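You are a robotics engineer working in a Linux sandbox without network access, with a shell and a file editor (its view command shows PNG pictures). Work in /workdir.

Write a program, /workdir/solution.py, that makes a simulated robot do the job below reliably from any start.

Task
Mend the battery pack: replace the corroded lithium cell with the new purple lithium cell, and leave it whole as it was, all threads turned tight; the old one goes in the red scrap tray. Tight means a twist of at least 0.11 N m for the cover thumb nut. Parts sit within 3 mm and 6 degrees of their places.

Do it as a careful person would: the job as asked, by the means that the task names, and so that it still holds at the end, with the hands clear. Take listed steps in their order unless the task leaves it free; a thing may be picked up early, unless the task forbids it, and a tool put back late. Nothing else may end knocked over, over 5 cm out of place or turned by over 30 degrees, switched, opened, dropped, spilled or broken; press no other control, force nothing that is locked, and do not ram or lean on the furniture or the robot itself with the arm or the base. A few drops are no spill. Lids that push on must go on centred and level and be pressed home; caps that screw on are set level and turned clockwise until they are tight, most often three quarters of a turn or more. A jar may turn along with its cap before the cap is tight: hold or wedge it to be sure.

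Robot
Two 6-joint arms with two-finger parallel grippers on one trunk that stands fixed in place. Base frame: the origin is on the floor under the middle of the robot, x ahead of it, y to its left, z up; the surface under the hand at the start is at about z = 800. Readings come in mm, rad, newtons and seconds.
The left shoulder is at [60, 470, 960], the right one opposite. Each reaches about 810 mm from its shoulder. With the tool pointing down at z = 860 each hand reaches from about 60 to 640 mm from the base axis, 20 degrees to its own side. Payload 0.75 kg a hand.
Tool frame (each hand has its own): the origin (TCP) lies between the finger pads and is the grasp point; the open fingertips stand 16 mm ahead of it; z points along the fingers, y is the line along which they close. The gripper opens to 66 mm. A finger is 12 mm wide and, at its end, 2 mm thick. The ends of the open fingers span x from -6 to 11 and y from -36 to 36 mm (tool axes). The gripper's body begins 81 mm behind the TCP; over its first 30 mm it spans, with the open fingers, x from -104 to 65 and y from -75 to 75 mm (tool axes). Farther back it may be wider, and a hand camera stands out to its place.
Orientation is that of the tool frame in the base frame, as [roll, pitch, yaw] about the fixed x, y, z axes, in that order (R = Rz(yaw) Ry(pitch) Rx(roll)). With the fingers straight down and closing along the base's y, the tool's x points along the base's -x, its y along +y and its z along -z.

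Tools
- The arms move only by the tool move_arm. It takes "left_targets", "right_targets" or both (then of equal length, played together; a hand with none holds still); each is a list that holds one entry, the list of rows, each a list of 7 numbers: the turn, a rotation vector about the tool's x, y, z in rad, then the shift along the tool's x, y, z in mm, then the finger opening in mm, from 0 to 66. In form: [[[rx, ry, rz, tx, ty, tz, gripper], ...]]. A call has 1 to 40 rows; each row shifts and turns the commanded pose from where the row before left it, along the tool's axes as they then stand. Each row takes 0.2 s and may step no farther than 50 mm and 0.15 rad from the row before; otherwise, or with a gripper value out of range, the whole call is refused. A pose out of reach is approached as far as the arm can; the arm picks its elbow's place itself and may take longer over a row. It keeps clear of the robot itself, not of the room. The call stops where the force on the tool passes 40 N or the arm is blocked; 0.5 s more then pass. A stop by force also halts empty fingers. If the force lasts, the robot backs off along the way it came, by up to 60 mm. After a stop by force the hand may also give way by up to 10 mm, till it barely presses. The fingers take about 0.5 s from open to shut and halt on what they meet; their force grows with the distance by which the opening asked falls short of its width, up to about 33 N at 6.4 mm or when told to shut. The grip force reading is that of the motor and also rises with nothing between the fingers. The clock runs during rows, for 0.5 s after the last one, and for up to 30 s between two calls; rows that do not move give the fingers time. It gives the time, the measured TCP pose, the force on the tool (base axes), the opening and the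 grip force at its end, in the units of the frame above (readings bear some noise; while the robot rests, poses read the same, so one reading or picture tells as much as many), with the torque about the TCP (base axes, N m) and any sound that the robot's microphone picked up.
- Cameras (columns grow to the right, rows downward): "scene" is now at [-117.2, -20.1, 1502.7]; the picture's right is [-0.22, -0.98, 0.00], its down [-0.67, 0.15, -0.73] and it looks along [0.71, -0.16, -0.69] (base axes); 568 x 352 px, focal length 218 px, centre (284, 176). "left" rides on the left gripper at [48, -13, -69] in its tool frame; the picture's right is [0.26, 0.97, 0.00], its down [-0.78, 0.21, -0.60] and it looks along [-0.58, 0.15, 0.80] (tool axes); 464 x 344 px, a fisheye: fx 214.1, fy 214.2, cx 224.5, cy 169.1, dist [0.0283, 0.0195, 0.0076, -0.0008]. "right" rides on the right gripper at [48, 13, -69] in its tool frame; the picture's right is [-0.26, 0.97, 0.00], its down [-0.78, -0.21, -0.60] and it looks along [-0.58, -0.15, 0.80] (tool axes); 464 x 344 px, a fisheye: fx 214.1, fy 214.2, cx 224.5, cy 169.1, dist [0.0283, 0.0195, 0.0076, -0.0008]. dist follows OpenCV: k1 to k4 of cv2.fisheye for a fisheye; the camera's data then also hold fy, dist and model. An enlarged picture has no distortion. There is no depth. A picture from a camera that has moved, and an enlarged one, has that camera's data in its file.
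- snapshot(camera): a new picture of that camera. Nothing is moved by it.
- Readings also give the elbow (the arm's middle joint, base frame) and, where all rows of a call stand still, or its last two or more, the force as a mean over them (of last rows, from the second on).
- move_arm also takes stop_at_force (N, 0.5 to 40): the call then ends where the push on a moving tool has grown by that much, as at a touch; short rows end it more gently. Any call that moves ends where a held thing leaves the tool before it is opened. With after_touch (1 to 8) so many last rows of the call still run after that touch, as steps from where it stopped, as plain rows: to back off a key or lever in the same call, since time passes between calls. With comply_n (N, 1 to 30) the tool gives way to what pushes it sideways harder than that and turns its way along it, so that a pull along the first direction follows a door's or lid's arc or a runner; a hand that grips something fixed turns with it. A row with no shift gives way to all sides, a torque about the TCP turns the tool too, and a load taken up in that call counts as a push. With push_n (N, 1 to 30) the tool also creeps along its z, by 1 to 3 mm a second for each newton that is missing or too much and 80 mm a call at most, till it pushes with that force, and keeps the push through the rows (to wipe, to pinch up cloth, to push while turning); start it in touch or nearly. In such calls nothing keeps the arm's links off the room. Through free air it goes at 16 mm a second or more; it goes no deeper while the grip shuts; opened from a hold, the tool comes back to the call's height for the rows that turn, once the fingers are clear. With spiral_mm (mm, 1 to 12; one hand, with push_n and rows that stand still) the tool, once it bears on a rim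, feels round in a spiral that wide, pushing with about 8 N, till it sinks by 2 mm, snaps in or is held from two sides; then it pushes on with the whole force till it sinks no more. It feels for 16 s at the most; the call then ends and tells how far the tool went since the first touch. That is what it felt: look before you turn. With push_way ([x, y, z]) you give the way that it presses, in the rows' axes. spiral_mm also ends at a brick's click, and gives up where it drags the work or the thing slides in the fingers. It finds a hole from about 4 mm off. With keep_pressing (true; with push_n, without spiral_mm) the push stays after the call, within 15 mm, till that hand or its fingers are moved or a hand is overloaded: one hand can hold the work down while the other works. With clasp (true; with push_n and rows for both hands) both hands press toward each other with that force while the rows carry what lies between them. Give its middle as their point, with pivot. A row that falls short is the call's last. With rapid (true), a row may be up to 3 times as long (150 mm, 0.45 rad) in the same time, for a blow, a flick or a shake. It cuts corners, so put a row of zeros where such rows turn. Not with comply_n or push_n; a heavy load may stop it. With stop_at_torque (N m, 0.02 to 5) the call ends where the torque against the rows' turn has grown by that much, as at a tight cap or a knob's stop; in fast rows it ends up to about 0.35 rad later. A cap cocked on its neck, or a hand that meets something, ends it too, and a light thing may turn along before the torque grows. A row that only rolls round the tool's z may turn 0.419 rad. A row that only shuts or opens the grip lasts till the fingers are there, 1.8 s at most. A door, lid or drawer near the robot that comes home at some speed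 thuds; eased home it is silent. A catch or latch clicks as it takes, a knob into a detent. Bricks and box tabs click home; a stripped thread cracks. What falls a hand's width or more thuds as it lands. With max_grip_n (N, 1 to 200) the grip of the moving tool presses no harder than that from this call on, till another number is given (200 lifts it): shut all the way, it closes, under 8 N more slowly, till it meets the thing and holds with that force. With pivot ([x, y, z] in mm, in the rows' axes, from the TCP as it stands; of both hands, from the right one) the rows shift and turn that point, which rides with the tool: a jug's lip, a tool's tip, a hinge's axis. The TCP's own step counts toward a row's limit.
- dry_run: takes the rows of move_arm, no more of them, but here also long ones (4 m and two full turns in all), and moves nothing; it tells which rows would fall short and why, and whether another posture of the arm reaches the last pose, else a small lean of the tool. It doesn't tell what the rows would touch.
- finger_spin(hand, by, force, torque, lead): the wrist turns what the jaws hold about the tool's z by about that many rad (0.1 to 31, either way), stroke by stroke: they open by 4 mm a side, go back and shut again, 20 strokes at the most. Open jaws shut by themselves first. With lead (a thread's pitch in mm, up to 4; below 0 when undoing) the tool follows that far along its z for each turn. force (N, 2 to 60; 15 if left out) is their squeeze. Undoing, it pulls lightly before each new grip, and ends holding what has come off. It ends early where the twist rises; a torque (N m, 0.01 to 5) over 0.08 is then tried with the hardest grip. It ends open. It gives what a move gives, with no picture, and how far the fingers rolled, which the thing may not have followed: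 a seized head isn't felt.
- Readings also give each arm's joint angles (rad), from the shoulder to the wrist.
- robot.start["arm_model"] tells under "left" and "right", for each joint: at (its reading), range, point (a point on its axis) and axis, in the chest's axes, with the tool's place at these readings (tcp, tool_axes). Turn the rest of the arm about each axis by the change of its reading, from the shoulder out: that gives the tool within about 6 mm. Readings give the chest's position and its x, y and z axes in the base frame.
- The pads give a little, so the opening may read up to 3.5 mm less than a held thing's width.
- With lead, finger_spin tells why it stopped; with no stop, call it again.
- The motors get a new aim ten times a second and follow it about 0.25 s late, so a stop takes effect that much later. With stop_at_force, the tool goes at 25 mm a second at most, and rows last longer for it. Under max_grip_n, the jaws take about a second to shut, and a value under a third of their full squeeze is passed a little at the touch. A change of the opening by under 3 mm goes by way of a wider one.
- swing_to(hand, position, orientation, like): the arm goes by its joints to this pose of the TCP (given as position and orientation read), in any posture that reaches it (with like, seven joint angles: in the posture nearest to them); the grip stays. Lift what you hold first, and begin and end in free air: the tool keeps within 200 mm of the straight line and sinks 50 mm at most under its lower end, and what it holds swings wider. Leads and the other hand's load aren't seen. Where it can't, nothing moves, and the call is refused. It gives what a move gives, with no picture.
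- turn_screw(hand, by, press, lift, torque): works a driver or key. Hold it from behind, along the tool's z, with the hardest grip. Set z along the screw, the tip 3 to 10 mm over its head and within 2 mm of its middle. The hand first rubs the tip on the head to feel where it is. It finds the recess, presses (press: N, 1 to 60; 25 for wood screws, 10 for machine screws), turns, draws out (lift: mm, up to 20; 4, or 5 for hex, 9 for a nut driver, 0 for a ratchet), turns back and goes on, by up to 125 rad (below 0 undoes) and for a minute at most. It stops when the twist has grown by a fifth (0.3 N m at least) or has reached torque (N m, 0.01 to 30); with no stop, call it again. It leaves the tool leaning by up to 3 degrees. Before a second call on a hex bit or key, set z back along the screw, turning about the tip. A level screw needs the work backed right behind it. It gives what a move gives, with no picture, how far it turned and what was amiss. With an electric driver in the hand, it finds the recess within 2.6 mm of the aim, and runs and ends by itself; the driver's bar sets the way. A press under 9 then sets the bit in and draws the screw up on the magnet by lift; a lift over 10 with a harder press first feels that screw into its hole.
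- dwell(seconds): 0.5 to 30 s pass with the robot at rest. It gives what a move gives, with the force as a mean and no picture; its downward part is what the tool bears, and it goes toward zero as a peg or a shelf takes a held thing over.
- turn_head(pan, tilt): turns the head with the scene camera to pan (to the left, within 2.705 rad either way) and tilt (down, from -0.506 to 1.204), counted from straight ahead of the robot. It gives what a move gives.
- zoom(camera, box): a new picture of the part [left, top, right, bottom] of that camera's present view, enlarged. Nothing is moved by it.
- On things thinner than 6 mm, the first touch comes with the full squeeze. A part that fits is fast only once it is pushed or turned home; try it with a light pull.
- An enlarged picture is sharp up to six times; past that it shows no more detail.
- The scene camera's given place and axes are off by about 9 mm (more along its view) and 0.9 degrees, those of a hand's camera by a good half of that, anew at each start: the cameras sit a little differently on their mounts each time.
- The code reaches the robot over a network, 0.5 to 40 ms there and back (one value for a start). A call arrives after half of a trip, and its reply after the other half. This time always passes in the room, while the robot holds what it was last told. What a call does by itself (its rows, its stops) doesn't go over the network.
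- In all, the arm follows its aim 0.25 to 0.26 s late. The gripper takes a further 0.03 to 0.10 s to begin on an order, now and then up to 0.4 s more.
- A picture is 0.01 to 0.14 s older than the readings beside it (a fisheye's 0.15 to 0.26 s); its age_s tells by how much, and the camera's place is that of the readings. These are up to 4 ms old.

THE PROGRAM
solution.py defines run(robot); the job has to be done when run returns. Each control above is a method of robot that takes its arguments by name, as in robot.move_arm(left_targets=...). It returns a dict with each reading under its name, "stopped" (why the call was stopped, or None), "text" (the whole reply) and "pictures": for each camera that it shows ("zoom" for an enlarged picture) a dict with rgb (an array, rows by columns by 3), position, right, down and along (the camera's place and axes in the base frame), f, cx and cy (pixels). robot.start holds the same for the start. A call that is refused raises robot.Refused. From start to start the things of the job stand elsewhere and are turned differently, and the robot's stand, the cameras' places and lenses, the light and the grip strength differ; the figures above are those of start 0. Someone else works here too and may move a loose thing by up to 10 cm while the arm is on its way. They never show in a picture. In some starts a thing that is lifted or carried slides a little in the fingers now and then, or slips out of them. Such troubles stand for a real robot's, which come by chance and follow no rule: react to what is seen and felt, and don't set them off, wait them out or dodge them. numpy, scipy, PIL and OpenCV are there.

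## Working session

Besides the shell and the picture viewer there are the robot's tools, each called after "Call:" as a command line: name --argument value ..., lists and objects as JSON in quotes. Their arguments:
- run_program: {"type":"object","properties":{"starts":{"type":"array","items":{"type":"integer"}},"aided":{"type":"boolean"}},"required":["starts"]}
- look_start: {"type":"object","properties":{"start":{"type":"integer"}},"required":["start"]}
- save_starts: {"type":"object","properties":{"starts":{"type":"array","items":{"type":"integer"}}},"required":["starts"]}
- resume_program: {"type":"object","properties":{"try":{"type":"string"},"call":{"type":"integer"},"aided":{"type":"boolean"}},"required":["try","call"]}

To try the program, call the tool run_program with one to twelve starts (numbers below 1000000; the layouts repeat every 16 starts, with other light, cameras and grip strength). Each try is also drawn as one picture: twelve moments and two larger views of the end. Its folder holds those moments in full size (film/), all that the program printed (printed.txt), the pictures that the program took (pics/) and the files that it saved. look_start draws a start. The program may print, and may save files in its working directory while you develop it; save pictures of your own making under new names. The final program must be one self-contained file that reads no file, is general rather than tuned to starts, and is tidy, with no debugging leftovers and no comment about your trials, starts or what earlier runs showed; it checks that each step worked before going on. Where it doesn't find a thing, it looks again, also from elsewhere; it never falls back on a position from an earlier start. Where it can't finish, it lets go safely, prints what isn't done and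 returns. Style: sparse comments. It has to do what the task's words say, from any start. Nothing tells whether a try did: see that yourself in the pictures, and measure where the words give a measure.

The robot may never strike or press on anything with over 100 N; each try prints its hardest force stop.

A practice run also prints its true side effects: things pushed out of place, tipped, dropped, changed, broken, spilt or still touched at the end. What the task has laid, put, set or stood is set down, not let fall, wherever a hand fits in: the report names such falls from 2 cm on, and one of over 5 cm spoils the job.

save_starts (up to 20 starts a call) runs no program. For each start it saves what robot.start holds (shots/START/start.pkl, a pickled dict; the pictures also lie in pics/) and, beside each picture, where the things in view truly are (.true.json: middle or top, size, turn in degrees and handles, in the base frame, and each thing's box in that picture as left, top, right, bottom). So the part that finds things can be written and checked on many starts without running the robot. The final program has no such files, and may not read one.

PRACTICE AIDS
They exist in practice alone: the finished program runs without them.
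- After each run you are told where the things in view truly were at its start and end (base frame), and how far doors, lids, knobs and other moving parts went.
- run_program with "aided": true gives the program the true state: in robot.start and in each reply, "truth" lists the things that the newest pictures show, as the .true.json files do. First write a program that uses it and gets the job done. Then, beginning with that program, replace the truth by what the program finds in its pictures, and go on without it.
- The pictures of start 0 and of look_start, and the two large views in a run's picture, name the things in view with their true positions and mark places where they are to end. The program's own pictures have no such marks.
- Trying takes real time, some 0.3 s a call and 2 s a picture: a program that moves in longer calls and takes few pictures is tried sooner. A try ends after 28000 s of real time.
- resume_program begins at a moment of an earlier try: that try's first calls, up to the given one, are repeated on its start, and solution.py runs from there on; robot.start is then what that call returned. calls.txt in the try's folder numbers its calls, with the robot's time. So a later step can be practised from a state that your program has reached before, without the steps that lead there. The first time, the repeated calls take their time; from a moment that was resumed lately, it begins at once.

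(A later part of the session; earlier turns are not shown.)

```bash
cd /workdir && ls && wc -l src/* && cat build.sh && cat src/g_job.py
```

```text
__pycache__
ba0.py
base.py
build.sh
d1.py
d2.py
d3.py
d4.py
dev.py
devlib.py
ed.py
final.py
fit0.pkl
fit0.py
fit12.pkl
fit14.pkl
fit4.pkl
geo.py
geo2.py
gfit.py
mm.py
mont.py
off.py
old
old_vision.py
pecks.py
pics
runs
shots
solution.py
src
start0
sum.py
t.py
t1.py
t2.py
t3.py
tab.py
tab2.py
x0.pkl
x1.pkl
x_drop.py
  135 src/a_core.py
  227 src/b_vision.py
  157 src/c_shapes.py
  291 src/d_arm.py
   56 src/e_bench.py
  443 src/f_shop.py
  569 src/g_job.py
 1878 total
# usage: build.sh [extra.py] ; dev build
cd /workdir; cat src/[a-g]_*.py devlib.py $1 > solution.py; python3 -m py_compile solution.py


# ---------------------------------------------------------------- the job

NUDGES = [np.zeros(3)] * 2 + [heading(a) for a in np.array([3, 9, 1, 7, 5, 11]) * np.pi / 6]
THREAD = 5.0
LEAD = 0.75 / (2 * np.pi)
TIGHT = 0.14


class Job(Workshop):
    def __init__(self, robot):
        self.tray, self.new = Thing('the scrap tray', TRAY), Thing('the new cell', CELL)
        self.old = Thing('the corroded cell', OLD_CELL, Pose(UP * CELL_FOOT))
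        self.cover = Thing('the cover', COVER, Pose(UP * COVER_FOOT))
        self.board = Thing('the contact board', BOARD, Pose(UP * BOARD_FOOT))
        self.nuts = [Thing(f'thumb nut {k + 1}', NUT, Pose([x, 0, COVER_TOP])) for k, x in enumerate((STUD, -STUD))]
        super().__init__(robot, [Thing('the pack', PACK), self.tray, self.new, self.cover, self.board, self.old,
                                 *self.nuts])
        self.arm = self.home = None
        self.undone = {nut: 0.0 for nut in self.nuts}
        self.running = []

    def steps(self):
        return [('finding the things', self.set_up),
                *[(f'taking off {nut.name}', partial(self.unscrew, nut)) for nut in self.nuts],
                ('taking off the cover', partial(self.take_off, self.cover)),
                ('taking off the contact board', partial(self.take_off, self.board)),
                ('putting the corroded cell in the scrap tray', self.scrap),
                ('putting in the new cell', partial(self.build_up, self.new)),
                ('putting back the contact board', partial(self.build_up, self.board)),
                ('putting back the cover', partial(self.build_up, self.cover)),
                *[(f'tightening {nut.name}', partial(self.screw, nut)) for nut in self.nuts],
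                ('trying thumb nut 1 again', partial(self.screw, self.nuts[0])),
                ('putting the pack back in its place', self.tidy)]

    def relocate(self, thing, pose):
        if thing is self.pack and self.home:
            studs = [[STUD, 0, 0], [-STUD, 0, 0]]
            if np.linalg.norm(pose(studs) - thing.pose(studs), axis=1).min() > 25:
                turn = UP * wrap(pose.yaw - thing.pose.yaw)
                self.home = self.home.moved(at(pose.p - thing.pose.p, 0), turn)
                log('PACK MOVED BY SOMEONE')  #dev
        thing.pose = pose

    def mark(self, thing, fitted):
        if thing.kind is NUT and fitted and not thing.fitted:
            self.undone[thing] = THREAD / LEAD
        thing.fitted = fitted
        closed = PACK if any(nut.fitted and self.undone[nut] < 8 for nut in self.nuts) else COVERED
        self.pack.kind = closed if self.cover.fitted else BOARDED if self.board.fitted else BARE

    def set_up(self):
        self.survey()
        for thing in (self.pack, self.tray, self.new):
            thing.pose = thing.pose or next(self.scout(thing, None), None)
            if thing.pose is None:
                raise Failed(f'{thing.name} was not found')
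        self.home = self.home or self.pack.pose
        room = self.bench.room(self.loose(), None)
        self.arm = max(self.arms, key=lambda arm: ((room > 40) & (arm.stretch(self.bench.GRID) < 0)).sum())
        if self.bring_near(-15):
            self.arm.calibrated = False
        self.prepare(self.arm)

    def bring_near(self, limit):
        """Carries the pack into the reach of the working arm; tells whether that was needed."""
        far = self.arm.stretch(self.pack.pose([nut.seat.p for nut in self.nuts])).max() > limit
        if far:
            self.move(self.pack, lambda arm: self.spots(self.pack, [self.arm, arm], self.pack.pose.p))
        return far

    def find_pack(self):
        """Looks over the bench and measures the pack, which has to be within reach; gives the views of it."""
        self.survey()
        if self.bring_near(10):
            self.survey()
        views = self.sight(self.arm, self.pack)
        return self.find_pack() if self.bring_near(10) else views

    def aside(self, thing):
        """Where a part that comes off the pack is to wait."""
        _, source, grip, goal = self.plan(self.arm, thing, self.spots(thing, [self.arm], self.pack.pose.p), False)
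        if goal is None:
            raise Failed(f'there is no room for {thing.name}')
        return source, grip, goal

    # the nuts

    def close_view(self, nut):
        view = self.arm.look(self.pack.pose(drum(nut.seat.p[0], 30, COVER_TOP, 100)))
        if self.arm.load:
            view.hidden |= view.shadow([view.tool(self.arm.load.grip(NUT.body * [1.3, 1.3, 1]))], 3)
        return view

    def watch_pack(self, nut):
        """Measures the pack again from close over a nut; gives the view."""
        pack, view = self.pack, self.close_view(nut)
        pose, share = refit(view, PACK.held, pack.pose, [2, 2, 0.05, 5e-4, 5e-4, 0.15], nut.seat.p)
        log('   watch share %.2f' % share, pose.p - pack.pose.p, '%.1f' % np.degrees(pose.yaw - pack.pose.yaw))  #dev
        sketch(view, 'watch', [pose(SHELL)])  #dev
        if share < 0.72:
            raise Failed('the pack is not where it was')
        pack.pose = pose
        return view

    def watch_nut(self, view, nut):
        """Measures where the foot of the held nut is, which may have slid; gives how far it has tipped."""
        view.hidden[:] = 0
        fits = [fit([view], NUT.perched, view.tool * Pose(nut.grip.p * [1, 0, 1] + UP * slid, nut.grip.R),
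                    [3, 0.15, 3, 0.001, 0.15, 0.001], (5, 2, 1, 1), UP * 11) for slid in (0, 3)]
        held, share = max(fits, key=lambda f: f[1])
        log('in hand %.2f' % share, (view.tool.inv() * held).p, nut.grip.p, 'tilt %.1f' % np.degrees(view.tool.R[:, 0] * [1, 1, 0] @ held.R[:, 2]), 'bore', sample(view.smooth[..., 0], view.pixels(held(drum(0, 1, 11)))).mean().round())  #dev
        sketch(view, 'nut', [held(p.corners) for p in NUT.perched])  #dev
        if share < 0.55:
            raise Failed(f'{nut.name} sits askew in the fingers')
        nut.grip = Pose(view.tool.inv()(held.p), nut.grip.R)
        return held.tilt

    def on_stud(self, nut):
        """Whether the held nut has come down on its thread, as the camera sees both."""
        view = self.close_view(nut)
        pack = fit([view], PACK.held, self.pack.pose, [3, 3, 4, 5e-4, 5e-4, 0.1], about=nut.seat.p)[0]
        self.watch_nut(view, nut)
        foot, seat = view.tool(nut.grip.p), pack(nut.seat.p)
        log('nut height %.1f' % (foot[2] - seat[2]), pack.inv()(foot) - nut.seat.p)  #dev
        return foot[2] - seat[2] < THREAD + 1 and gap(foot, seat) < 4

    def round_nut(self, nut, height, roll):
        """Brings the open fingers round a nut that stands this high on its stud, and closes them."""
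        arm = self.arm

        def goal():
            return arm.joints(arm.upright(self.place_of(nut)(UP * (max(height + NUT.tips, 6.0) + TIP))), roll)

        arm.asked = 28.0
        if gap(arm.pose.p, self.place_of(nut).p) > 6 or arm.pose.p[2] > BENCH + 125:
            self.travel(arm, np.r_[goal()[:5], arm.q[5]])
        else:
            arm.jaws(28)
        arm.roll_to(roll)
        self.watch_pack(nut)
        miss = arm.chain.forward(goal())[0].p - arm.pose.p
        if np.hypot(*miss[:2]) > 0.8 or not -1.3 < miss[2] < 0.7:
            miss = arm.settle(goal())
            log('   centre', miss)  #dev
        arm.press(0)
        closed = arm.jaws(0, NUT.width)
        if arm.opening < NUT.width / 2:
            nut.pose, nut.fallen = self.place_of(nut), True
            self.mark(nut, False)
        if not closed or abs(miss[2]) > 3.5:
            raise Failed(f'the fingers did not close on {nut.name}')

    def unscrew(self, nut):
        arm = self.arm
        if not nut.fitted:
            return
        self.find_pack()
        goal = self.aside(nut)[2]
        for _ in range(12):
            self.round_nut(nut, min(THREAD, self.undone[nut] * LEAD), -arm.ROLL * arm.side)
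            arm.press(9)
            arm.roll_to(arm.ROLL * arm.side)
            log('   undo', arm.pose.p, arm.opening, arm.torque[2], arm.force)  #dev
            arm.press(0)
            self.undone[nut] += 2 * arm.ROLL
            if self.undone[nut] * LEAD > THREAD + 0.4 and self.lift_nut(nut):
                return self.put(arm, goal)
        raise Failed(f'{nut.name} does not come off')

    def lift_nut(self, nut):
        """Lifts the nut, and tells whether it came away from the pack."""
        arm = self.arm
        nut.grip, arm.load = Pose(UP * (TIP + NUT.tips), fingers_down(0)), nut
        self.mark(nut, False)
        arm.lift(14, 3)
        view, before = self.close_view(nut), self.pack.pose
        fits = [fit([view], PACK.held, before.moved(UP * z), [3, 3, 5, 0.03, 0.1, 0.03]) for z in (0, 10)]
        risen = max(fits, key=lambda f: f[1])[0](nut.seat.p)[2] - before(nut.seat.p)[2]
        log('lift nut: pack risen %.1f' % risen, np.array([f[1] for f in fits]))  #dev
        if risen < 6:
            return True
        arm.lift(-14, 3)
        nut.grip = arm.load = None
        self.mark(nut, True)
        return False

    def screw(self, nut):
        arm = self.arm
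        if not nut.fitted:
            self.fetch(nut)
            self.sleeve(nut)
        else:
            self.find_pack()
        press = 11
        for _ in range(16):
            if arm.opening > NUT.width + 3:
                self.round_nut(nut, np.clip(self.undone[nut] * LEAD, 0, THREAD), arm.ROLL * arm.side)
            tight = self.run_down(nut) if self.undone[nut] > 14 else self.turn_home(nut, press)
            if arm.pose.p[2] < self.lowest_grip(nut):
                press = max(press - 1.5, 8)
            arm.press(0)
            arm.jaws(28)
            if tight:
                self.undone[nut] = 0.0
                self.mark(nut, True)
                self.watch_pack(nut)
                return self.withdraw(arm, self.pack.top)
        raise Failed(f'{nut.name} does not turn tight')

    def lowest_grip(self, nut):
        """Below this height of the hand, its fingertips would rub on the cover."""
        return self.place_of(nut).p[2] + TIP + 1.2

    def turn_nut(self, nut, by):
        """Turns the nut clockwise, as far as the wrist allows; tells whether it could."""
        arm, before = self.arm, self.arm.read[5]
        left = before * arm.side + arm.ROLL
        if left > 0.1:
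            arm.roll(min(left, by))
            self.undone[nut] -= abs(arm.read[5] - before)
        return left > 0.1

    def run_down(self, nut):
        """One stroke on the free thread, whose torque is noted."""
        self.arm.press(7)
        for _ in range(2):
            if self.turn_nut(nut, self.arm.ROLL):
                self.running.append(self.arm.twist())
        log('   run z %.1f op %.1f undone %.1f' % (self.arm.pose.p[2] - self.place_of(nut).p[2] - TIP, self.arm.opening, self.undone[nut]), np.array(self.running[-2:]))  #dev

    def turn_home(self, nut, press):
        """One stroke in short steps; tells whether the nut is tight.

        The hand bears down on the nut, and harder if the torque stalls, so that the pack does not turn along."""
        arm, twists = self.arm, [0.0]
        free = max(0.03, np.median(self.running or [0.06]))
        wary = 6 if self.undone[nut] == 0 else 0
        out = []  #dev
        arm.press(press)
        while press < 24 and self.turn_nut(nut, 0.1 if wary > 0 else 0.35 if self.undone[nut] < 8 else 1.2):
            twist = arm.torque[2] - free
            twists.append(arm.twist() - free if wary > 0 or twist > 0.06 else twist)
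            wary = 2 if twists[-1] > 0.06 else wary - 1
            out.append('%.1f:%.2f' % (self.undone[nut], twists[-1]))  #dev
            if arm.pose.p[2] < self.lowest_grip(nut):
                log('   do z %.1f op %.1f F %.0f free %.3f' % (arm.pose.p[2] - self.lowest_grip(nut) + 1.2, arm.opening, arm.force[2], free), 'slid p%d' % press, *out[-12:])  #dev
                break
            if np.mean(twists[-2:]) > TIGHT or twists[-1] > TIGHT + 0.05:
                log('   do z %.1f op %.1f F %.0f free %.3f' % (arm.pose.p[2] - self.lowest_grip(nut) + 1.2, arm.opening, arm.force[2], free), 'tight p%d' % press, *out[-12:])  #dev
                return True
            if min(twists[-3:]) > 0.06:
                press += 2
                arm.press(press)
        else: log('   do z %.1f op %.1f F %.0f free %.3f' % (arm.pose.p[2] - self.lowest_grip(nut) + 1.2, arm.opening, arm.force[2], free), 'None p%d' % press, *out[-12:])  #dev
        return False

    def sleeve(self, nut):
        """Sets the held nut over the tip of its stud."""
        arm, outward = self.arm, np.sign(nut.seat.p[0])
        facing = Pose(R=yawed(np.pi * (outward > 0)))
        tip = at(nut.seat.p, STUD_TOP)
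        pose = self.pack.pose * Pose(tip) * facing * nut.grip.inv()
        needed = wrap(pose.yaw - arm.chain.forward(arm.joints(pose, 0.0))[0].yaw) * arm.side
        facing = self.pack.pose.R @ facing.R @ yawed((np.clip(needed, -2.7, 2.7) - needed) * arm.side)

        def tool(point):
            return Pose(point, facing) * nut.grip.inv()

        def beside(height):
            return tool(self.pack.pose(at(tip - [16 * outward, 0, 0], height)))

        self.travel(arm, arm.joints(beside(STUD_TOP)))
        for nudge in NUDGES[:1] + NUDGES[:6]:
            arm.settle(beside(STUD_TOP + 3), 2.0, 2)
            view = self.watch_pack(nut)
            if self.watch_nut(view, nut) > 0.07:
                arm.sink(arm.joints(beside(COVER_TOP - 8)))  # pressing it on the cover levels it
                continue
            expected = self.pack.pose * Pose(tip)
            stud, share = fit([view], [STUD_PART], expected, [1, 1, 0.1, 1e-4, 1e-4, 1e-4], (2, 1.2, 0.8))
            log('stud %.2f' % share, (expected.inv() * stud).p, 'nudge', nudge, view.tool.R.T @ nudge)  #dev
            sketch(view, 'sleeve', [stud(STUD_PART.corners)])  #dev
            entry = tool((stud if share > 0.4 else expected).p + nudge - 0.4 * arm.outward(expected.p))
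            if self.peck(entry, 0.3, 2.3):
                if self.on_stud(nut):
                    nut.grip = arm.load = None
                    return self.mark(nut, True)
                arm.lift(16, 4)
        raise Failed(f'{nut.name} does not go on its stud')

    # cover, board and cells

    def peck(self, entry, tolerance, enough):
        """Lowers the load from just above the pose where it has to enter; tells whether it went in."""
        arm = self.arm
        above = entry.moved(UP * 2)
        miss = arm.settle(above, tolerance, 5)
        if miss[2] > -2:
            arm.sink(arm.joints(entry.moved(-UP * 7)))
        depth = entry.p[2] - arm.pose.p[2]
        log('   peck miss', miss, 'depth %.1f' % depth, 'drift', (arm.pose.p - entry.p)[:2])  #dev
        if depth < enough:
            arm.swing(arm.order(arm.joints(entry.moved(UP * 8))))
        return depth >= enough

    def lift_out(self, thing, source, grip):
        arm = self.arm
        self.grasp(arm, thing, source, grip)
        self.mark(thing, False)
        clear = COVER_FOOT if thing is self.old else STUD_TOP
        arm.lift(clear + 8 - thing.seat.p[2], 5)

    def take_off(self, thing):
        if thing.fitted:
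            self.find_pack()
            source, grip, goal = self.aside(thing)
            self.lift_out(thing, source, grip)
            self.put(self.arm, goal)

    def find_corroded(self, views):
        """The place in the pack of the one cell whose top is not purple."""
        shares = []
        for x in (PITCH, 0.0, -PITCH):
            ring = self.pack.pose(drum(x, 7.2, CELL_FOOT + 64))
            seen = [(sample(purple(v), v.pixels(ring), 0), sample(v.hidden, v.pixels(ring), 0) == 0) for v in views]
            shares.append((sum((a & b).sum() for a, b in seen) / max(1, sum(b.sum() for _, b in seen)), x))
        log('purple', shares)  #dev
        (least, x), (second, _), _ = sorted(shares)
        if least > 0.35 or second < 0.5:
            raise Failed('the corroded cell cannot be told from the others')
        return Pose([x, 0, CELL_FOOT])

    def tray_places(self):
        floor = spins(Pose(at(self.tray.pose.p, BENCH + 4)))
        if self.place_of(self.old).lying:
            floor = [pose * OLD_CELL.toppled for pose in spins(Pose(floor[0].p, self.tray.pose.R), 2)]
        return [(pose, 0.0) for pose in floor]

    def scrapped(self):
        old = self.old
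        return not old.fitted and (np.abs(self.tray.pose.inv()(old.middle)) < [42, 35, 45]).all()

    def scrap(self):
        old = self.old
        if old.fitted:
            old.seat = self.new.seat = self.find_corroded(self.find_pack())
            cost, source, grip, goal = self.plan(self.arm, old, self.tray_places(), False)
            if cost > 100:
                nearest = min(self.arms, key=lambda arm: arm.stretch(self.tray.pose.p))
                spots = self.spots(old, [self.arm, nearest], self.tray.pose.p)
                cost, source, grip, goal = self.plan(self.arm, old, spots, False)
            if goal is None:
                raise Failed(f'there is no room for {old.name}')
            self.lift_out(old, source, grip)
            self.put(self.arm, goal)
        self.survey()
        arm = self.nearest(self.tray.pose.p) if self.scrapped() else self.move(old, lambda _: self.tray_places())
        self.prepare(arm)
        self.sight(arm, self.tray)
        self.sight(arm, old)
        if not self.scrapped():
            raise Failed(f'{old.name} is not in the tray')

    def fetch(self, thing):
        """Takes a part from the bench into the working hand, having measured the pack."""
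        arm = self.arm
        if arm.stretch(thing.pose.p) > 0:
            self.survey()
            self.move(thing, lambda carrier: self.spots(thing, [arm, carrier], thing.pose.p))
        self.find_pack()
        self.sight(arm, thing)
        if not self.stands(thing):
            thing.fallen = True
            raise Failed(f'{thing.name} has fallen over')
        seats = spins(self.pack.pose * thing.seat, 16 if thing.kind is NUT else 2 if thing.kind.round else 1)
        cost, source, grip, goal = self.plan(arm, thing, [(seat, 0.0) for seat in seats], False)
        if cost > 200:
            self.move(thing, lambda carrier: self.spots(thing, [arm, carrier], thing.pose.p))
            raise Failed(f'{thing.name} was not where the hand could take it')
        self.grasp(arm, thing, source, grip)
        arm.lift(12, 4)
        return self.pack.pose.inv() * goal

    def check_pack(self):
        """Measures the pack again from beside it, past the load."""
        arm, pack = self.arm, self.pack
        view = arm.look(pack.pose(pack.kind.body), 25)
        view.hidden |= view.shadow([view.tool(arm.load.grip(arm.load.kind.body))], 3)
        pose, share = refit(view, pack.kind.parts, pack.pose, [3, 3, 0.05, 5e-4, 5e-4, 0.05])
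        log('check pack %.2f' % share, pose.p - pack.pose.p, '%.1f' % np.degrees(pose.yaw - pack.pose.yaw))  #dev
        sketch(view, 'check', [pose(p.corners) for p in pack.kind.parts])  #dev
        if share < 0.55:
            raise Failed('the pack is not where it was')
        pack.pose = pose

    def build_up(self, last):
        """Fits the parts that are off, in their order, up to this one."""
        for thing, travel in ((self.new, COVER_FOOT - CELL_FOOT), (self.board, STUD_TOP - BOARD_FOOT),
                              (self.cover, STUD_TOP + 3 - COVER_TOP)):
            if not thing.fitted:
                self.put_on(thing, travel)
            if thing is last:
                return

    def put_on(self, thing, travel):
        """Fits a part that has to be lined up this far above its seat."""
        arm, pack = self.arm, self.pack
        seat = self.fetch(thing)

        def tool(shift):
            return pack.pose * seat.moved(shift) * thing.grip.inv()

        aside = (seat * thing.grip.inv()).R[:, 1] * arm.side * (thing.kind.size[1] + 18)
        for nudge in NUDGES:
            high = aside + UP * (STUD_TOP + 14 - seat.p[2])
            self.travel(arm, arm.joints(tool(high if arm.reach(tool(high)) is not None else high - 2.7 * aside)), True)
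            self.regard(arm)
            self.check_pack()
            self.travel(arm, arm.joints(tool([0, 0, 0])))
            arm.glide(tool(UP * (travel + 10)), 5)
            if self.peck(tool(nudge * 1.3 + UP * travel), 0.4, 3.5):
                break
        else:
            raise Failed(f'{thing.name} does not go into its place')
        sunk = (arm.pose * thing.grip).p[2] - (pack.pose * seat).p[2]
        arm.lift(-sunk - 9, 3)
        proud = (arm.pose * thing.grip).p[2] - (pack.pose * seat).p[2]
        log('seated', thing.name, 'proud %.1f' % proud)  #dev
        if proud > 3:
            raise Failed(f'{thing.name} does not go home')
        self.release(arm)
        self.mark(thing, True)
        self.withdraw(arm, BENCH + STUD_TOP)

    def tidy(self):
        self.survey()
        if not self.scrapped():
            self.scrap()
        arm = self.nearest(self.pack.pose.p)
        self.prepare(arm)
        self.sight(arm, self.pack)
        if gap(self.pack.pose.p, self.home.p) > 25 or abs(wrap(self.pack.pose.yaw - self.home.yaw)) > 0.3:
            self.sight(self.move(self.pack, lambda arm: [(level(self.home), 0.0)]), self.pack)
            if gap(self.pack.pose.p, self.home.p) > 35:
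                raise Failed('the pack is not back in its place')
        self.survey()

    # trouble

    def stands(self, thing):
        return not (thing.pose.lying or self.support(thing, thing.pose))

    def true_pose_of_cover(self, arm):
        """The cover has the same outline on each of its long faces; its holes tell which it lies on."""
        pose, middle = self.cover.pose, Pose(UP * COVER.size[2] / 2)
        ways = [pose * middle * Pose(R=rot([k * np.pi / 2, 0, 0])) * middle.inv() for k in range(4)]
        views = [view for aside in (50, -50)
                 for view in self.both_sides(arm, pose(middle([0, aside, 0])), pose.yaw, pose(COVER.body))]
        holes = [Pose([x, 0, COVER.size[2] - 1]) for x in (STUD, -STUD)]
        seen = [max(min(blot(view, layer, way * hole, 2.5) for hole in holes)
                    for view in views for layer in ('orange', '-dark')) for way in ways]
        for view in views: sketch(view, 'holes', [way(p.corners) for p in COVER.held[1:] for way in ways])  #dev
        log('holes', np.array(seen))  #dev
        if max(seen) < 0.15:
            raise Failed('which way up the cover lies cannot be told')
        return ways[int(np.argmax(seen))]

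    def upend_cover(self, arm):
        """Stands the cover on its end, unless it is mouth down; from there one move turns it so."""
        cover = self.cover
        turn = cover.pose.inv() * self.true_pose_of_cover(arm)
        if turn.tilt < 1:
            return False

        def goals(carrier):
            ends = [(pose * end, cost) for pose, cost in self.spots(cover, [carrier], cover.pose.p)
                    for end in (COVER.toppled, COVER.toppled * Pose(R=yawed(np.pi)))]
            grips = [self.grip(COVER, lean, flip) for lean in (0.85, -0.85) for flip in (0, np.pi)]
            return [(pose, cost) for pose, cost in ends
                    if any(tool.tilt > 2 and carrier.reach(tool) is not None
                           for tool in (pose * turn * grip for grip in grips))]

        cover.kind = UPSET_COVER
        try:
            self.move(cover, goals)
        finally:
            cover.kind = COVER
        cover.pose = cover.pose * turn
        return True

    def pick_up(self, thing):
        """Finds a thing that has fallen and, unless it has come to rest where it belongs, stands it on the bench."""
        self.survey()
        arm = self.nearest(thing.pose.p)
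        self.prepare(arm)
        self.sight(arm, thing)
        if thing.seat:
            pose = self.pack.pose.inv() * thing.pose
            log('recover', thing.name, 'in pack', P(pose))  #dev
            proud = (pose(thing.kind.body) - thing.seat(thing.kind.body))[:, 2].max()
            if gap(pose.p, thing.seat.p) < 3.5 and proud < (10 if thing.kind is NUT else 3):
                self.mark(thing, True)
        if thing is self.cover and not thing.fitted and self.board.fitted:
            self.board.pose, self.board.fallen = self.place_of(self.board), True  # the cover may have tipped it
            self.mark(self.board, False)
        for _ in range(4):
            if thing.fitted or thing is self.old and not self.support(thing, thing.pose):
                break
            if not self.stands(thing):
                arm = self.move(thing, lambda carrier: self.spots(thing, [self.arm, carrier], thing.pose.p))
                self.sight(arm, thing)
            elif thing is not self.cover or not self.upend_cover(arm):
                break
        else:
            raise Failed(f'{thing.name} could not be stood up')
        thing.fallen = False

    def let_go(self):
        """Stands down what a hand still holds, and lifts the hands clear."""
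        for arm in self.arms:
            thing = arm.load
            if thing and arm.opening > thing.kind.width - 5:
                held = arm.pose * thing.grip
                goals = [(cost + 10 * np.linalg.norm(rotvec(pose.R @ held.R.T)), pose)
                         for pose, cost in self.spots(thing, [arm], held.p)
                         if arm.reach(pose * thing.grip.inv()) is not None]
                self.put(arm, min(goals, key=lambda goal: goal[0], default=(0, level(thing.pose or held)))[1])
            elif thing:
                thing.pose, thing.fallen = level(arm.pose * thing.grip), True
                arm.load = thing.grip = None
            if arm.pose.p[2] < BENCH + 130:
                arm.press(0)
                arm.jaws(min(66.0, max(arm.opening + 12, 30.0)))
                arm.lift(BENCH + 130 - arm.pose.p[2], 10)

    def attempt(self, name, action):
        """Runs an action; tells whether it worked."""
        try:
            action()
        except Exception as trouble:
            print(f'{name}: {trouble}')
            log('TROUBLE', name, trouble, '' if isinstance(trouble, Failed) else traceback.format_exc())  #dev
            return False
        return True

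    def recover(self):
        self.let_go()
        for thing in self.things:
            if thing.fallen:
                self.pick_up(thing)

    def do(self, first=0):
        steps = self.steps()
        for k, (name, action) in list(enumerate(steps))[first:]:
            checkpoint(self, k)  #dev
            log('==', name)  #dev
            if not any((not tries or self.attempt(name, self.recover)) and self.attempt(name, action)
                       for tries in range(6)):
                if any(self.attempt('letting go', self.let_go) for _ in range(3)):
                    self.attempt('parking', self.survey)
                print('not done:', ', '.join(name for name, _ in steps[k:]))
                return
        print('done')


def run(robot):
    Job(robot).do()
```

```bash
cd /workdir && cat src/f_shop.py
```

```text
# ---------------------------------------------------------------- finding and moving things

def level(pose):
    """The pose of a thing that has been stood on the bench."""
    return Pose(at(pose.p, BENCH), yawed(pose.yaw))


def spins(pose, count=16):
    return [pose * Pose(R=yawed(2 * np.pi * k / count)) for k in range(count)]


class Workshop:
    """Both arms, the loose things and the means to find and move these."""

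    def __init__(self, robot, things):
        self.robot, self.things = robot, things
        self.arms = [Arm(robot, 'left'), Arm(robot, 'right')]
        self.pack = things[0]
        self.bench = self.frame = None

    def loose(self, *but):
        return [t for t in self.things if t.pose and not (t.fitted or t.grip or t in but)]

    def place_of(self, thing):
        return self.pack.pose * thing.seat if thing.fitted else thing.pose

    # finding

    def park(self, arm):
        rest = Pose([240, arm.side * 400, 1050], fingers_down(0))
        if np.linalg.norm(arm.pose.p - rest.p) < 50:
            return
        if self.bench:
            self.travel(arm, arm.joints(rest), keep_height=True)
        else:
            arm.lift(max(1.0, 1000 - arm.pose.p[2]))
            arm.glide(rest, 40)

    def overview(self):
        if self.frame is None:
            self.robot.turn_head(pan=0.0, tilt=0.9)
            wide = View(self.robot.snapshot(camera='scene')['pictures']['scene'])
            self.frame = wide.box(block(440, 800, BENCH, BENCH + 100) + [420, 30, 0]).tolist()
        return View(self.robot.zoom(camera='scene', box=self.frame)['pictures']['zoom'])

    def survey(self):
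        """Looks over the bench with the scene camera, for things that have moved and for clear places."""
        for arm in self.arms:
            self.park(arm)
        view = self.overview()
        bench = Bench(view, [])
        for thing in self.things:
            if thing.fitted or thing.fallen or thing.pose and self.shows(view, thing, 14):
                continue
            if thing.pose is None or bench.clear[bench.footprint(thing)].mean() > 0.5:
                for pose in self.seek([view], thing, thing.pose, 0.4)[:1]:
                    self.relocate(thing, pose)
        self.bench = Bench(view, self.loose(), self.bench)
        log('survey', *['%s %s' % (t.name, P(t.pose)) for t in self.loose()])  #dev
        sketch(view, 'survey', [t.pose(t.kind.hull) for t in self.loose()])  #dev
        return view

    def shows(self, view, thing, radius):
        """Where the view shows the thing near its known place, or None."""
        kind = thing.kind
        swing = 0.0 if kind.round and not thing.pose.lying else 0.25
        pose, score = search(view, kind.colour(view), kind.hull, thing.pose, radius, swing, 3.0)
        log('   shows', thing.name, round(score, 2), pose.p - thing.pose.p)  #dev
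        return pose if score > 0.3 else None

    def support(self, thing, pose):
        """The pack or the loose cover, where a part at this pose rests on one of them."""
        for base in self.loose(thing):
            x, y, z = base.pose.inv()(pose(UP * thing.kind.size[2] / 2))
            if thing.seat and (base is self.pack or base.kind is COVER) and abs(x) < 70 and abs(y) < 32 and z > 30:
                return base
        return None

    def outlines(self, thing, pose):
        kind = thing.kind
        return kind.lying if pose.lying else kind.perched if self.support(thing, pose) else kind.parts

    def match_up(self, views, thing, pose):
        """The best fit of a thing's outlines near this pose, and the share of them that match."""
        kind, parts, perched = thing.kind, self.outlines(thing, pose), self.support(thing, pose)
        rise, tilt = (6, 0.003 if kind.round else 0.1) if perched else (2, 0.003)
        if not (pose.lying or perched):
            pose = Pose(pose.p, yawed(pose.yaw))
        spread = np.array([[5, 5, rise], [tilt, tilt, 0.1]]) @ pose.R ** 2
        return fit(views, parts, pose, spread.ravel(), about=UP * kind.size[2] / 2 * pose.lying)

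    def seek(self, views, thing, last, least, anyhow=False):
        """Where the views may show a thing, the likeliest first; 'anyhow' includes lying and perched."""
        kind, found = thing.kind, []
        start, radius = (level(last), 240) if last else (Pose([400, 0, BENCH]), 340)
        others = [t.pose(t.kind.body) for t in self.loose(thing) if t is not self.pack and t.kind is not TRAY]
        pack = [self.pack.pose(self.pack.kind.body)] if self.pack in self.loose(thing) else []
        starts = [(start, radius, others + pack)]
        if anyhow and thing.seat:
            alike = [self.place_of(t)(kind.body) for t in self.things if t.kind is kind and t.fitted]
            alike += [self.pack.pose(cell) for cell in CELLS if kind is CELL and gap(cell.mean(0), thing.seat.p) > 9]
            top = COVER_FOOT if kind.size[2] > 60 else thing.seat.p[2] + 10 * (kind is not NUT)
            starts.append((Pose(self.pack.pose(UP * top), start.R), 72, others + alike))
            starts += [(Pose(at(t.pose.p, t.top), start.R), 72, pack) for t in self.loose(thing) if t.kind is COVER]
        if anyhow and kind.round:
            starts += [(pose * kind.toppled, radius, hidden) for pose, radius, hidden in starts]
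        for view in map(copy.copy, views):
            fingers = view.hidden
            for pose, radius, hidden in starts:
                view.hidden = fingers | view.shadow(hidden)
                swing = 0.0 if kind.round and not pose.lying else np.pi / 2
                pose, score = search(view, kind.colour(view) & (view.hidden == 0), kind.hull, pose, radius, swing,
                                     allowed=last and self.bench.open)
                if score > least and bool(self.support(thing, pose)) == (pose.p[2] > BENCH + 30):
                    pose, share = self.match_up([view], thing, pose)
                    found.append((score + share / 2, pose))
                    log('   seek', thing.name, '%.2f %.2f' % (score, share), P(pose))  #dev
        return [pose for _, pose in sorted(found, key=lambda f: -f[0])]

    def relocate(self, thing, pose):
        thing.pose = pose

    def calibrate(self, arm, thing):
        """Calibrates an arm at a thing, and places it so that it finds the thing where the scene camera does."""
        kind, views = thing.kind, []
        middle = thing.middle
        out = arm.outward(middle)
        aside = np.cross(UP, out)
        arm.asked = 45.0
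        for shift, distance, rolls in ((-15 * out, 125, (2.4, 0.8, -0.8, -2.4)), (-60 * out, 105, (-1.0, 1.0)),
                                       (55 * aside - 25 * out, 110, (0.0,)), (-55 * aside - 25 * out, 110, (0.0,))):
            height = max(0.0, BENCH + 50 - middle[2])
            self.travel(arm, arm.joints(arm.facing(middle + shift + UP * height, distance), arm.read[5]), True)
            for roll in rolls:
                arm.roll_to(roll)
                tips = [arm.pose(finger(side, arm.opening, 20)) for side in (1, -1)]
                views.append(arm.look(np.vstack([thing.pose(kind.body * [1.15, 1.4, 1]), *tips])))
        before, pose = thing.pose, arm.calibrate(views, kind, thing.pose)
        after = self.shows(self.survey(), thing, 60) or before
        shift = min((at(seen.p, BENCH) - pose.p for seen in (before, after)), key=np.linalg.norm)
        arm.chain = arm.chain.shifted(shift)
        self.relocate(thing, pose.moved(shift))
        log('calibrated', arm.hand, P(thing.pose), np.degrees(arm.offsets), arm.last_fit[0][6:9], arm.chain.shoulder, 'share %.2f' % ((abs(arm.last_fit[1]) < 1).sum() / sum(t.expected for t in arm.last_fit[2] + arm.last_fit[3])))  #dev

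    def make_way(self, arm):
        for other in self.arms:
            if other is not arm:
                self.park(other)

    def nearest(self, place):
        return min(self.arms, key=lambda arm: max(0.0, arm.stretch(place)) + arm.handicap)

    def prepare(self, arm):
        """Clears the way for an arm and calibrates it if that is still to do."""
        self.make_way(arm)
        if not arm.calibrated:
            marks = [t for t in self.loose() if t.kind in (PACK, COVERED, TRAY, COVER) and not t.fallen]
            marks.sort(key=lambda t: max(0.0, arm.stretch(t.pose.p)) + 30 * (t.kind is TRAY))
            self.calibrate(arm, marks[arm.failures // 2 % len(marks)])

    def both_sides(self, arm, middle, yaw=None, points=None):
        """Two views of a place with the hand's camera, from opposite sides and across 'yaw'."""
        self.make_way(arm)
        stance = arm.facing(middle, max(100.0, BENCH + 140 - middle[2]))
        across = 0.0 if yaw is None else wrap(stance.yaw - yaw, np.pi) * arm.side
        rolls = np.clip(wrap(np.array([1, -1]) * np.pi / 2 - across), -2.8, 2.8)
        arm.asked = 66.0
        self.travel(arm, arm.joints(stance, arm.read[5]), True)
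        views = []
        for roll in sorted(rolls, key=lambda roll: abs(roll - arm.read[5])):
            arm.roll_to(roll)
            views.append(arm.look(points, 20))
        return views

    def scout(self, thing, last):
        """Looks for a thing from one place after another, and yields where it may be."""
        places = [np.array([400, y, BENCH]) for y in (50, -150, 250, 430)]
        if last:
            places = [at(last.p, BENCH), None] + sorted(places, key=lambda place: gap(place, last.p))[:2]
        for place in places:
            if place is None:
                views = [self.survey()]
            elif min(arm.stretch(place) for arm in self.arms) < 60:
                views = self.both_sides(self.nearest(place), place + UP * 100)
            else:
                continue
            tried = []
            for pose in self.seek(views, thing, last, 0.25, bool(last)):
                if len(tried) < 3 and all(gap(pose.p, p.p) > 8 or pose.lying != p.lying for p in tried):
                    tried.append(pose)
                    yield pose

    def sight(self, arm, thing):
        """Measures a thing's pose with the hand's camera, looking for it if need be; gives the views."""
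        kind, last = thing.kind, thing.pose
        seat = [self.pack.pose * thing.seat] if thing.fallen and thing.seat else []
        for guess in chain([pose for pose in seat if gap(pose.p, last.p) < 30], [last], self.scout(thing, last)):
            self.relocate(thing, guess)
            views = self.both_sides(arm, thing.middle, None if kind.round else guess.yaw, guess(kind.body))
            poses = [guess] + [self.shows(view, thing, 24) for view in views]
            fits = [self.match_up(views, thing, pose) for pose in poses if pose]
            pose, share = max(fits, key=lambda f: f[1])
            if share < 0.8 and not kind.round:
                fits += [self.match_up(views, thing, pose * Pose([x, 0, 0])) for x in (-24, -12, 12, 24)]
            if kind is NUT and pose.lying:
                middle = Pose(pose(UP * NUT.size[2] / 2))
                fits += [self.match_up(views, thing, turn * middle.inv() * pose) for turn in spins(middle, 12)]
            pose, share = max(fits, key=lambda f: f[1])
            log('sight', arm.hand, thing.name, P(pose), 'share', np.array([f[1] for f in fits]), 'moved', pose.p - thing.pose.p)  #dev
            for v in views: sketch(v, 'sight', [pose(p.corners) for p in kind.parts])  #dev
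            self.relocate(thing, pose if share > 0.62 else last)
            if share > 0.62:
                if kind is CELL and pose.lying:
                    self.find_plus(arm, thing)
                return views
        raise Failed(f'{thing.name} was not found')

    def find_plus(self, arm, cell):
        """Takes for the top of a lying cell the end where the wrap reaches round the rim."""
        axis, shares = cell.pose.R[:, 2], []
        for height, way in ((1, -1), (63, 1)):
            face = cell.pose(np.vstack([drum(0, radius, height) for radius in (5, 7)]))
            views = self.both_sides(arm, face.mean(0) + 45 * way * axis, np.arctan2(axis[0], -axis[1]), face)
            view = max(views, key=lambda view: way * view.eye.p @ axis)
            shares.append(sample(purple(view), view.pixels(face[face[:, 2] < cell.middle[2]]), 0).mean())
            sketch(view, 'ends', [face])  #dev
        log('ends', shares)  #dev
        if shares[0] > shares[1]:
            cell.pose = cell.pose * Pose(UP * CELL.size[2], rot([np.pi, 0, 0]))

    def regard(self, arm):
        """Measures how the held thing sits in the fingers."""
        thing = arm.load
        view = arm.look((arm.pose * thing.grip)(thing.kind.body), 22)
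        if thing.kind.round:
            view.hidden[:] = 0
        fits, held = [], view.tool * thing.grip
        for slid in (0, 0.12, 0.24):
            for way in (-UP, view.tool.R[:, 2]):
                if not fits or slid and max(share for _, share in fits) < 0.85:
                    fits.append(fit([view], thing.kind.held, held.moved(way * slid * thing.kind.size[2]),
                                    [3, 1, 3, 0.02, 0.1, 0.02], (9, 5, 2.5, 1.2) if slid else (4, 2.5, 1.5, 1.2)))
        pose, share = max(fits, key=lambda f: f[1])
        grip = view.tool.inv() * pose  #dev
        log('regard', thing.name, 'share %.2f' % share, (thing.grip.inv() * grip).p, np.degrees(rotvec((thing.grip.inv() * grip).R)), 'grip', grip.p)  #dev
        sketch(view, 'regard', [pose(p.corners) for p in thing.kind.held])  #dev
        if share > 0.5:
            thing.grip = view.tool.inv() * pose

    # planning

    def spots(self, thing, arms, near):
        """Clear places for a thing, with their costs. It is within the upright reach of the first arm there."""
        bench, kind = self.bench, thing.kind
        room = bench.room(self.loose(thing), thing)
        if thing is not self.pack:
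            room = np.minimum(room, cv2.distanceTransform(~bench.footprint(self.pack) * np.uint8(1),
                                                          cv2.DIST_L2, 5) * bench.STEP - 30)
        yaws = [0.0] if kind.round else np.arange(6) * np.pi / 6
        goals = []
        for yaw in [thing.pose.yaw] if thing is self.pack else yaws:
            along = [bench.GRID + heading(yaw)[:2] * (kind.size[0] - kind.size[1]) * k for k in (-0.6, 0, 0.6)]
            space = np.min([bench.read(room, points) for points in along], axis=0) - kind.size[1] / 2
            stretch = np.max([arms[0].stretch(points) for points in along], axis=0) + 45 * (thing is self.pack)
            cost = (np.maximum(55 - space, 0) ** 2 / 20 + np.linalg.norm(bench.GRID - near[:2], axis=-1) / 10
                    + np.maximum(arms[-1].stretch(bench.GRID), 0) / 4)
            cost[(space < 14) | (stretch > 0) | (arms[0].stretch(bench.GRID) < -300)] = np.inf
            for _ in range(3 if kind.round or thing is self.pack else 1):
                best = np.unravel_index(cost.argmin(), cost.shape)
                if cost[best] < np.inf:
                    place = Pose(at(bench.GRID[best], BENCH), yawed(yaw))
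                    turns = 16 if kind.round else 1 if thing is self.pack else 2
                    goals += [(pose, cost[best]) for pose in spins(place, turns)]
                    cost[np.linalg.norm(bench.GRID - bench.GRID[best], axis=-1) < 45] = np.inf
        if thing.pose and thing.pose.lying and not thing.fitted:
            rocked = [Pose(UP * 5, rot([0, angle, 0])) for angle in (0.6, -0.6)] if kind is NUT else [Pose()]
            return ([(pose * way, cost) for pose, cost in goals for way in rocked]
                    + [(pose * kind.toppled, cost + 200 + 60 * pose.R[:, 0] @ arms[0].outward(pose.p))
                       for pose, cost in goals])
        return goals

    def grip(self, kind, lean, flip):
        """The hand's pose in the frame of the thing that it holds."""
        pad = np.array([0.0 if kind is NUT else 2.5, 0, TIP - 6])
        return Pose(UP * (kind.tips + 6), fingers_down(flip) @ rot([0, lean, 0])) * Pose(-pad)

    def plan(self, arm, thing, goals, lean=True):
        """The cheapest way for this arm to take a thing to one of the goals: cost, its pose, the grip, the goal."""
        kind, place = thing.kind, self.place_of(thing)
        perched = not thing.fitted and self.support(thing, place)
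        ignored = thing, perched, None if lean else self.pack
        maps = [(self.bench.heights(self.loose(*ignored), margin), self.bench.heights(self.loose(), margin), weight)
                for margin, weight in ((4, 10.0), (16, 1.0), (28, 0.2))]
        fingers, body = hand_points(kind.width + 20)

        def effort(tool, source):
            q = arm.reach(tool)
            if q is None or arm.reach(Pose(at(tool.p, max(tool.p[2] + 30, BENCH + 125)), tool.R)) is None:
                return np.inf
            cost = 2 * abs(q[5]) + 20 * max(0.0, abs(q[5]) - 2.5) + 10 * abs(q[3]) + 20 * (np.pi - tool.tilt)
            for others, everything, weight in maps:
                for points, grid in ((tool(fingers), others), (tool(body) - UP * 6, everything if source else others)):
                    cost += weight * max(0.0, (self.bench.read(grid, points) - points[:, 2]).max())
            return cost

        if not kind.round:
            sources = [place]
        elif perched and not place.lying:
            stud = min(self.pack.pose([[STUD, 0, 0], [-STUD, 0, 0]]), key=lambda p: gap(p, place.p)) - place.p
            sources = spins(Pose(place.p, yawed(np.arctan2(stud[1], stud[0]))), 2)
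        else:
            sources = spins(place, 2 if place.lying or thing.fitted and kind is not NUT else 16)
        leans = [1.57, 1.05, 0.85] if place.lying else [0, 0.3, 0.55, 0.8, 1.05] if lean and not perched else [0]
        best = np.inf, None, None, None
        for angle in sorted({sign * angle for angle in leans for sign in (-1, 1)}, key=abs):
            for flip in [0] if kind.round else [0, np.pi]:
                grip = self.grip(kind, angle, flip)
                taking, source = min(((effort(pose * grip, True), pose) for pose in sources), key=lambda e: e[0])
                if taking + 20 * abs(angle) * (not place.lying) >= best[0]:
                    continue
                giving, goal = min(((effort(pose * grip, False) + cost, pose) for pose, cost in goals),
                                   key=lambda e: e[0], default=(np.inf, None))
                if taking + giving < best[0]:
                    best = taking + giving, source, grip, goal
        return best

    # moving

    def travel(self, arm, q, keep_height=False):
        """Goes over all that is in the way to above the pose of these joint angles, with a load as low as may be."""
        points = np.vstack(hand_points(max(arm.opening, arm.asked)))
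        if arm.load:
            points = np.vstack([points, arm.load.grip(arm.load.kind.points)])
        grid = self.bench.heights(self.loose(), 14)
        grid = grid + (grid > BENCH) * arm.load.kind.size[2] / 4 if arm.load else np.maximum(grid, BENCH + 90)
        line = arm.line(q, 16 if arm.load else 30)
        needed = [pose.p[2] + (self.bench.read(grid, pose(points)) - pose(points)[:, 2]).max() + 14 for pose, _ in line]
        if keep_height:
            needed = np.maximum(needed, [pose.p[2] for pose, _ in line])
        heights = maximum_filter1d(needed, 3)
        for k in range(1, len(line)):
            heights[k] = max(heights[k], heights[k - 1] - 20)
        for k in range(len(line) - 1, 0, -1):
            heights[k - 1] = max(heights[k - 1], heights[k] - 20)
        if heights[0] > arm.pose.p[2] + 2:
            arm.lift(heights[0] - arm.pose.p[2], 16)
        arm.go([(Pose(at(pose.p, z), pose.R), roll) for (pose, roll), z in zip(line[1:], heights[1:])])
        if arm.stopped:
            raise Failed('the arm met something on its way')

    def confirm(self, arm, thing):
        """A last look from close by at a thing that has been measured; gives how much higher it seems."""
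        view = arm.look(thing.pose(thing.kind.body), 20)
        pose, share = refit(view, self.outlines(thing, thing.pose), thing.pose, [3, 3, 1, 0.003, 0.003, 0.03])
        log('confirm', thing.name, '%.2f' % share, pose.p - thing.pose.p)  #dev
        sketch(view, 'confirm', [pose(p.corners) for p in thing.kind.parts])  #dev
        measured_twice = thing.doubted and gap(thing.doubted.p, thing.pose.p) < 3
        if (share < 0.5 or gap(pose.p, thing.pose.p) > 4) and not measured_twice:
            thing.doubted = thing.pose
            raise Failed(f'{thing.name} is not where it was')
        return np.clip(pose.p[2] - thing.pose.p[2], -3, 3) * (share > 0.8 and not thing.kind.round)

    def grasp(self, arm, thing, source, grip):
        tool, whole = source * grip, self.pack if thing.fitted else thing
        lowest = tool(hand_points(0)[0])[:, 2].min()
        tool = tool.moved(UP * max(0.0, whole.pose(whole.kind.body)[:, 2].min() + 1.5 - lowest))
        arm.asked = opening = min(66.0, thing.kind.width + 20)
        self.travel(arm, arm.joints(tool))
        arm.glide(tool.moved(UP * max(10.0, whole.top + 8 - lowest)), 16)
        higher = UP * self.confirm(arm, whole)
        arm.glide(tool.moved(higher + UP * 10), 8)
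        for goal in tool.moved(higher), tool.moved(higher + UP * 2.5):
            blocked = arm.pose.p[2] > goal.p[2] + 17
            miss = goal.p - arm.pose.p if blocked else arm.settle(goal, 0.5 if thing.kind is NUT else 0.8, 4)
            log('grasp', thing.name, 'miss', miss, 'q', arm.q, 'lean %.2f' % (np.pi - tool.tilt))  #dev
            if np.linalg.norm(miss) > 3.5:
                arm.lift(10)
                raise Failed(f'the fingers did not get round {thing.name}')
            arm.press(0)
            if arm.jaws(0, thing.kind.width):
                return self.hold(arm, thing, source.moved(higher))
            log('NOT CLOSED', arm.opening)  #dev
            if arm.opening < thing.kind.width:
                break
            arm.jaws(opening)
        raise Failed(f'the fingers did not close on {thing.name}')

    def hold(self, arm, thing, pose):
        grip = arm.pose.inv() * pose
        squared = Pose(R=rot(np.cross(grip.R[:, 1], [0, np.sign(grip.R[1, 1]), 0])))
        thing.grip = Pose(grip.p * [1, 0, 1], squared.R @ grip.R)
        arm.load = thing

    def release(self, arm):
        thing = arm.load
        thing.pose = arm.pose * thing.grip
        arm.load = thing.grip = None
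        arm.press(0)
        arm.jaws(min(66.0, thing.kind.width + 18))

    def put(self, arm, goal):
        """Stands the held thing at the goal."""
        thing = arm.load
        self.travel(arm, arm.joints(goal * thing.grip.inv()))
        self.regard(arm)
        tool = goal * thing.grip.inv()
        arm.glide(tool.moved(UP * 8), 10)
        unloaded = arm.force[2]
        for z in (2, -1, -3.5, -6):
            arm.glide(tool.moved(UP * z), 3)
            if arm.force[2] > max(unloaded, 0) + 14:
                break
        height = (arm.pose * thing.grip).p[2] - goal.p[2]
        log('put', thing.name, P(goal), 'z', z, 'F %.0f %.0f' % (unloaded, arm.force[2]), 'height %.1f' % height)  #dev
        if height > 6:
            self.bench.clear &= np.linalg.norm(self.bench.GRID - goal.p[:2], axis=-1) > 25
            raise Failed(f'{thing.name} met something where it was to stand')
        self.release(arm)
        thing.pose = Pose(at(thing.pose.p, goal.p[2]), goal.R if goal.lying else yawed(thing.pose.yaw))
        self.withdraw(arm, thing.top)

    def withdraw(self, arm, top):
        """Lifts the open fingers clear of what reaches up to this height."""
        arm.lift(max(20.0, top + TIP + 12 - arm.pose.p[2]), 10)

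    def move(self, thing, goals):
        """Takes a loose thing to one of the places that goals(arm) gives, with the arm that does it best."""
        costs = [self.plan(arm, thing, goals(arm))[0] + arm.handicap for arm in self.arms]
        log('move', thing.name, np.array(costs))  #dev
        if min(costs) > 400:
            raise Failed(f'neither hand can move {thing.name}')
        arm = self.arms[int(np.argmin(costs))]
        self.prepare(arm)
        self.sight(arm, thing)
        cost, source, grip, goal = self.plan(arm, thing, goals(arm))
        if cost > 400:
            raise Failed(f'{thing.name} is not where the hand can take it')
        self.grasp(arm, thing, source, grip)
        arm.lift(12, 4)
        self.put(arm, goal)
        return arm
```

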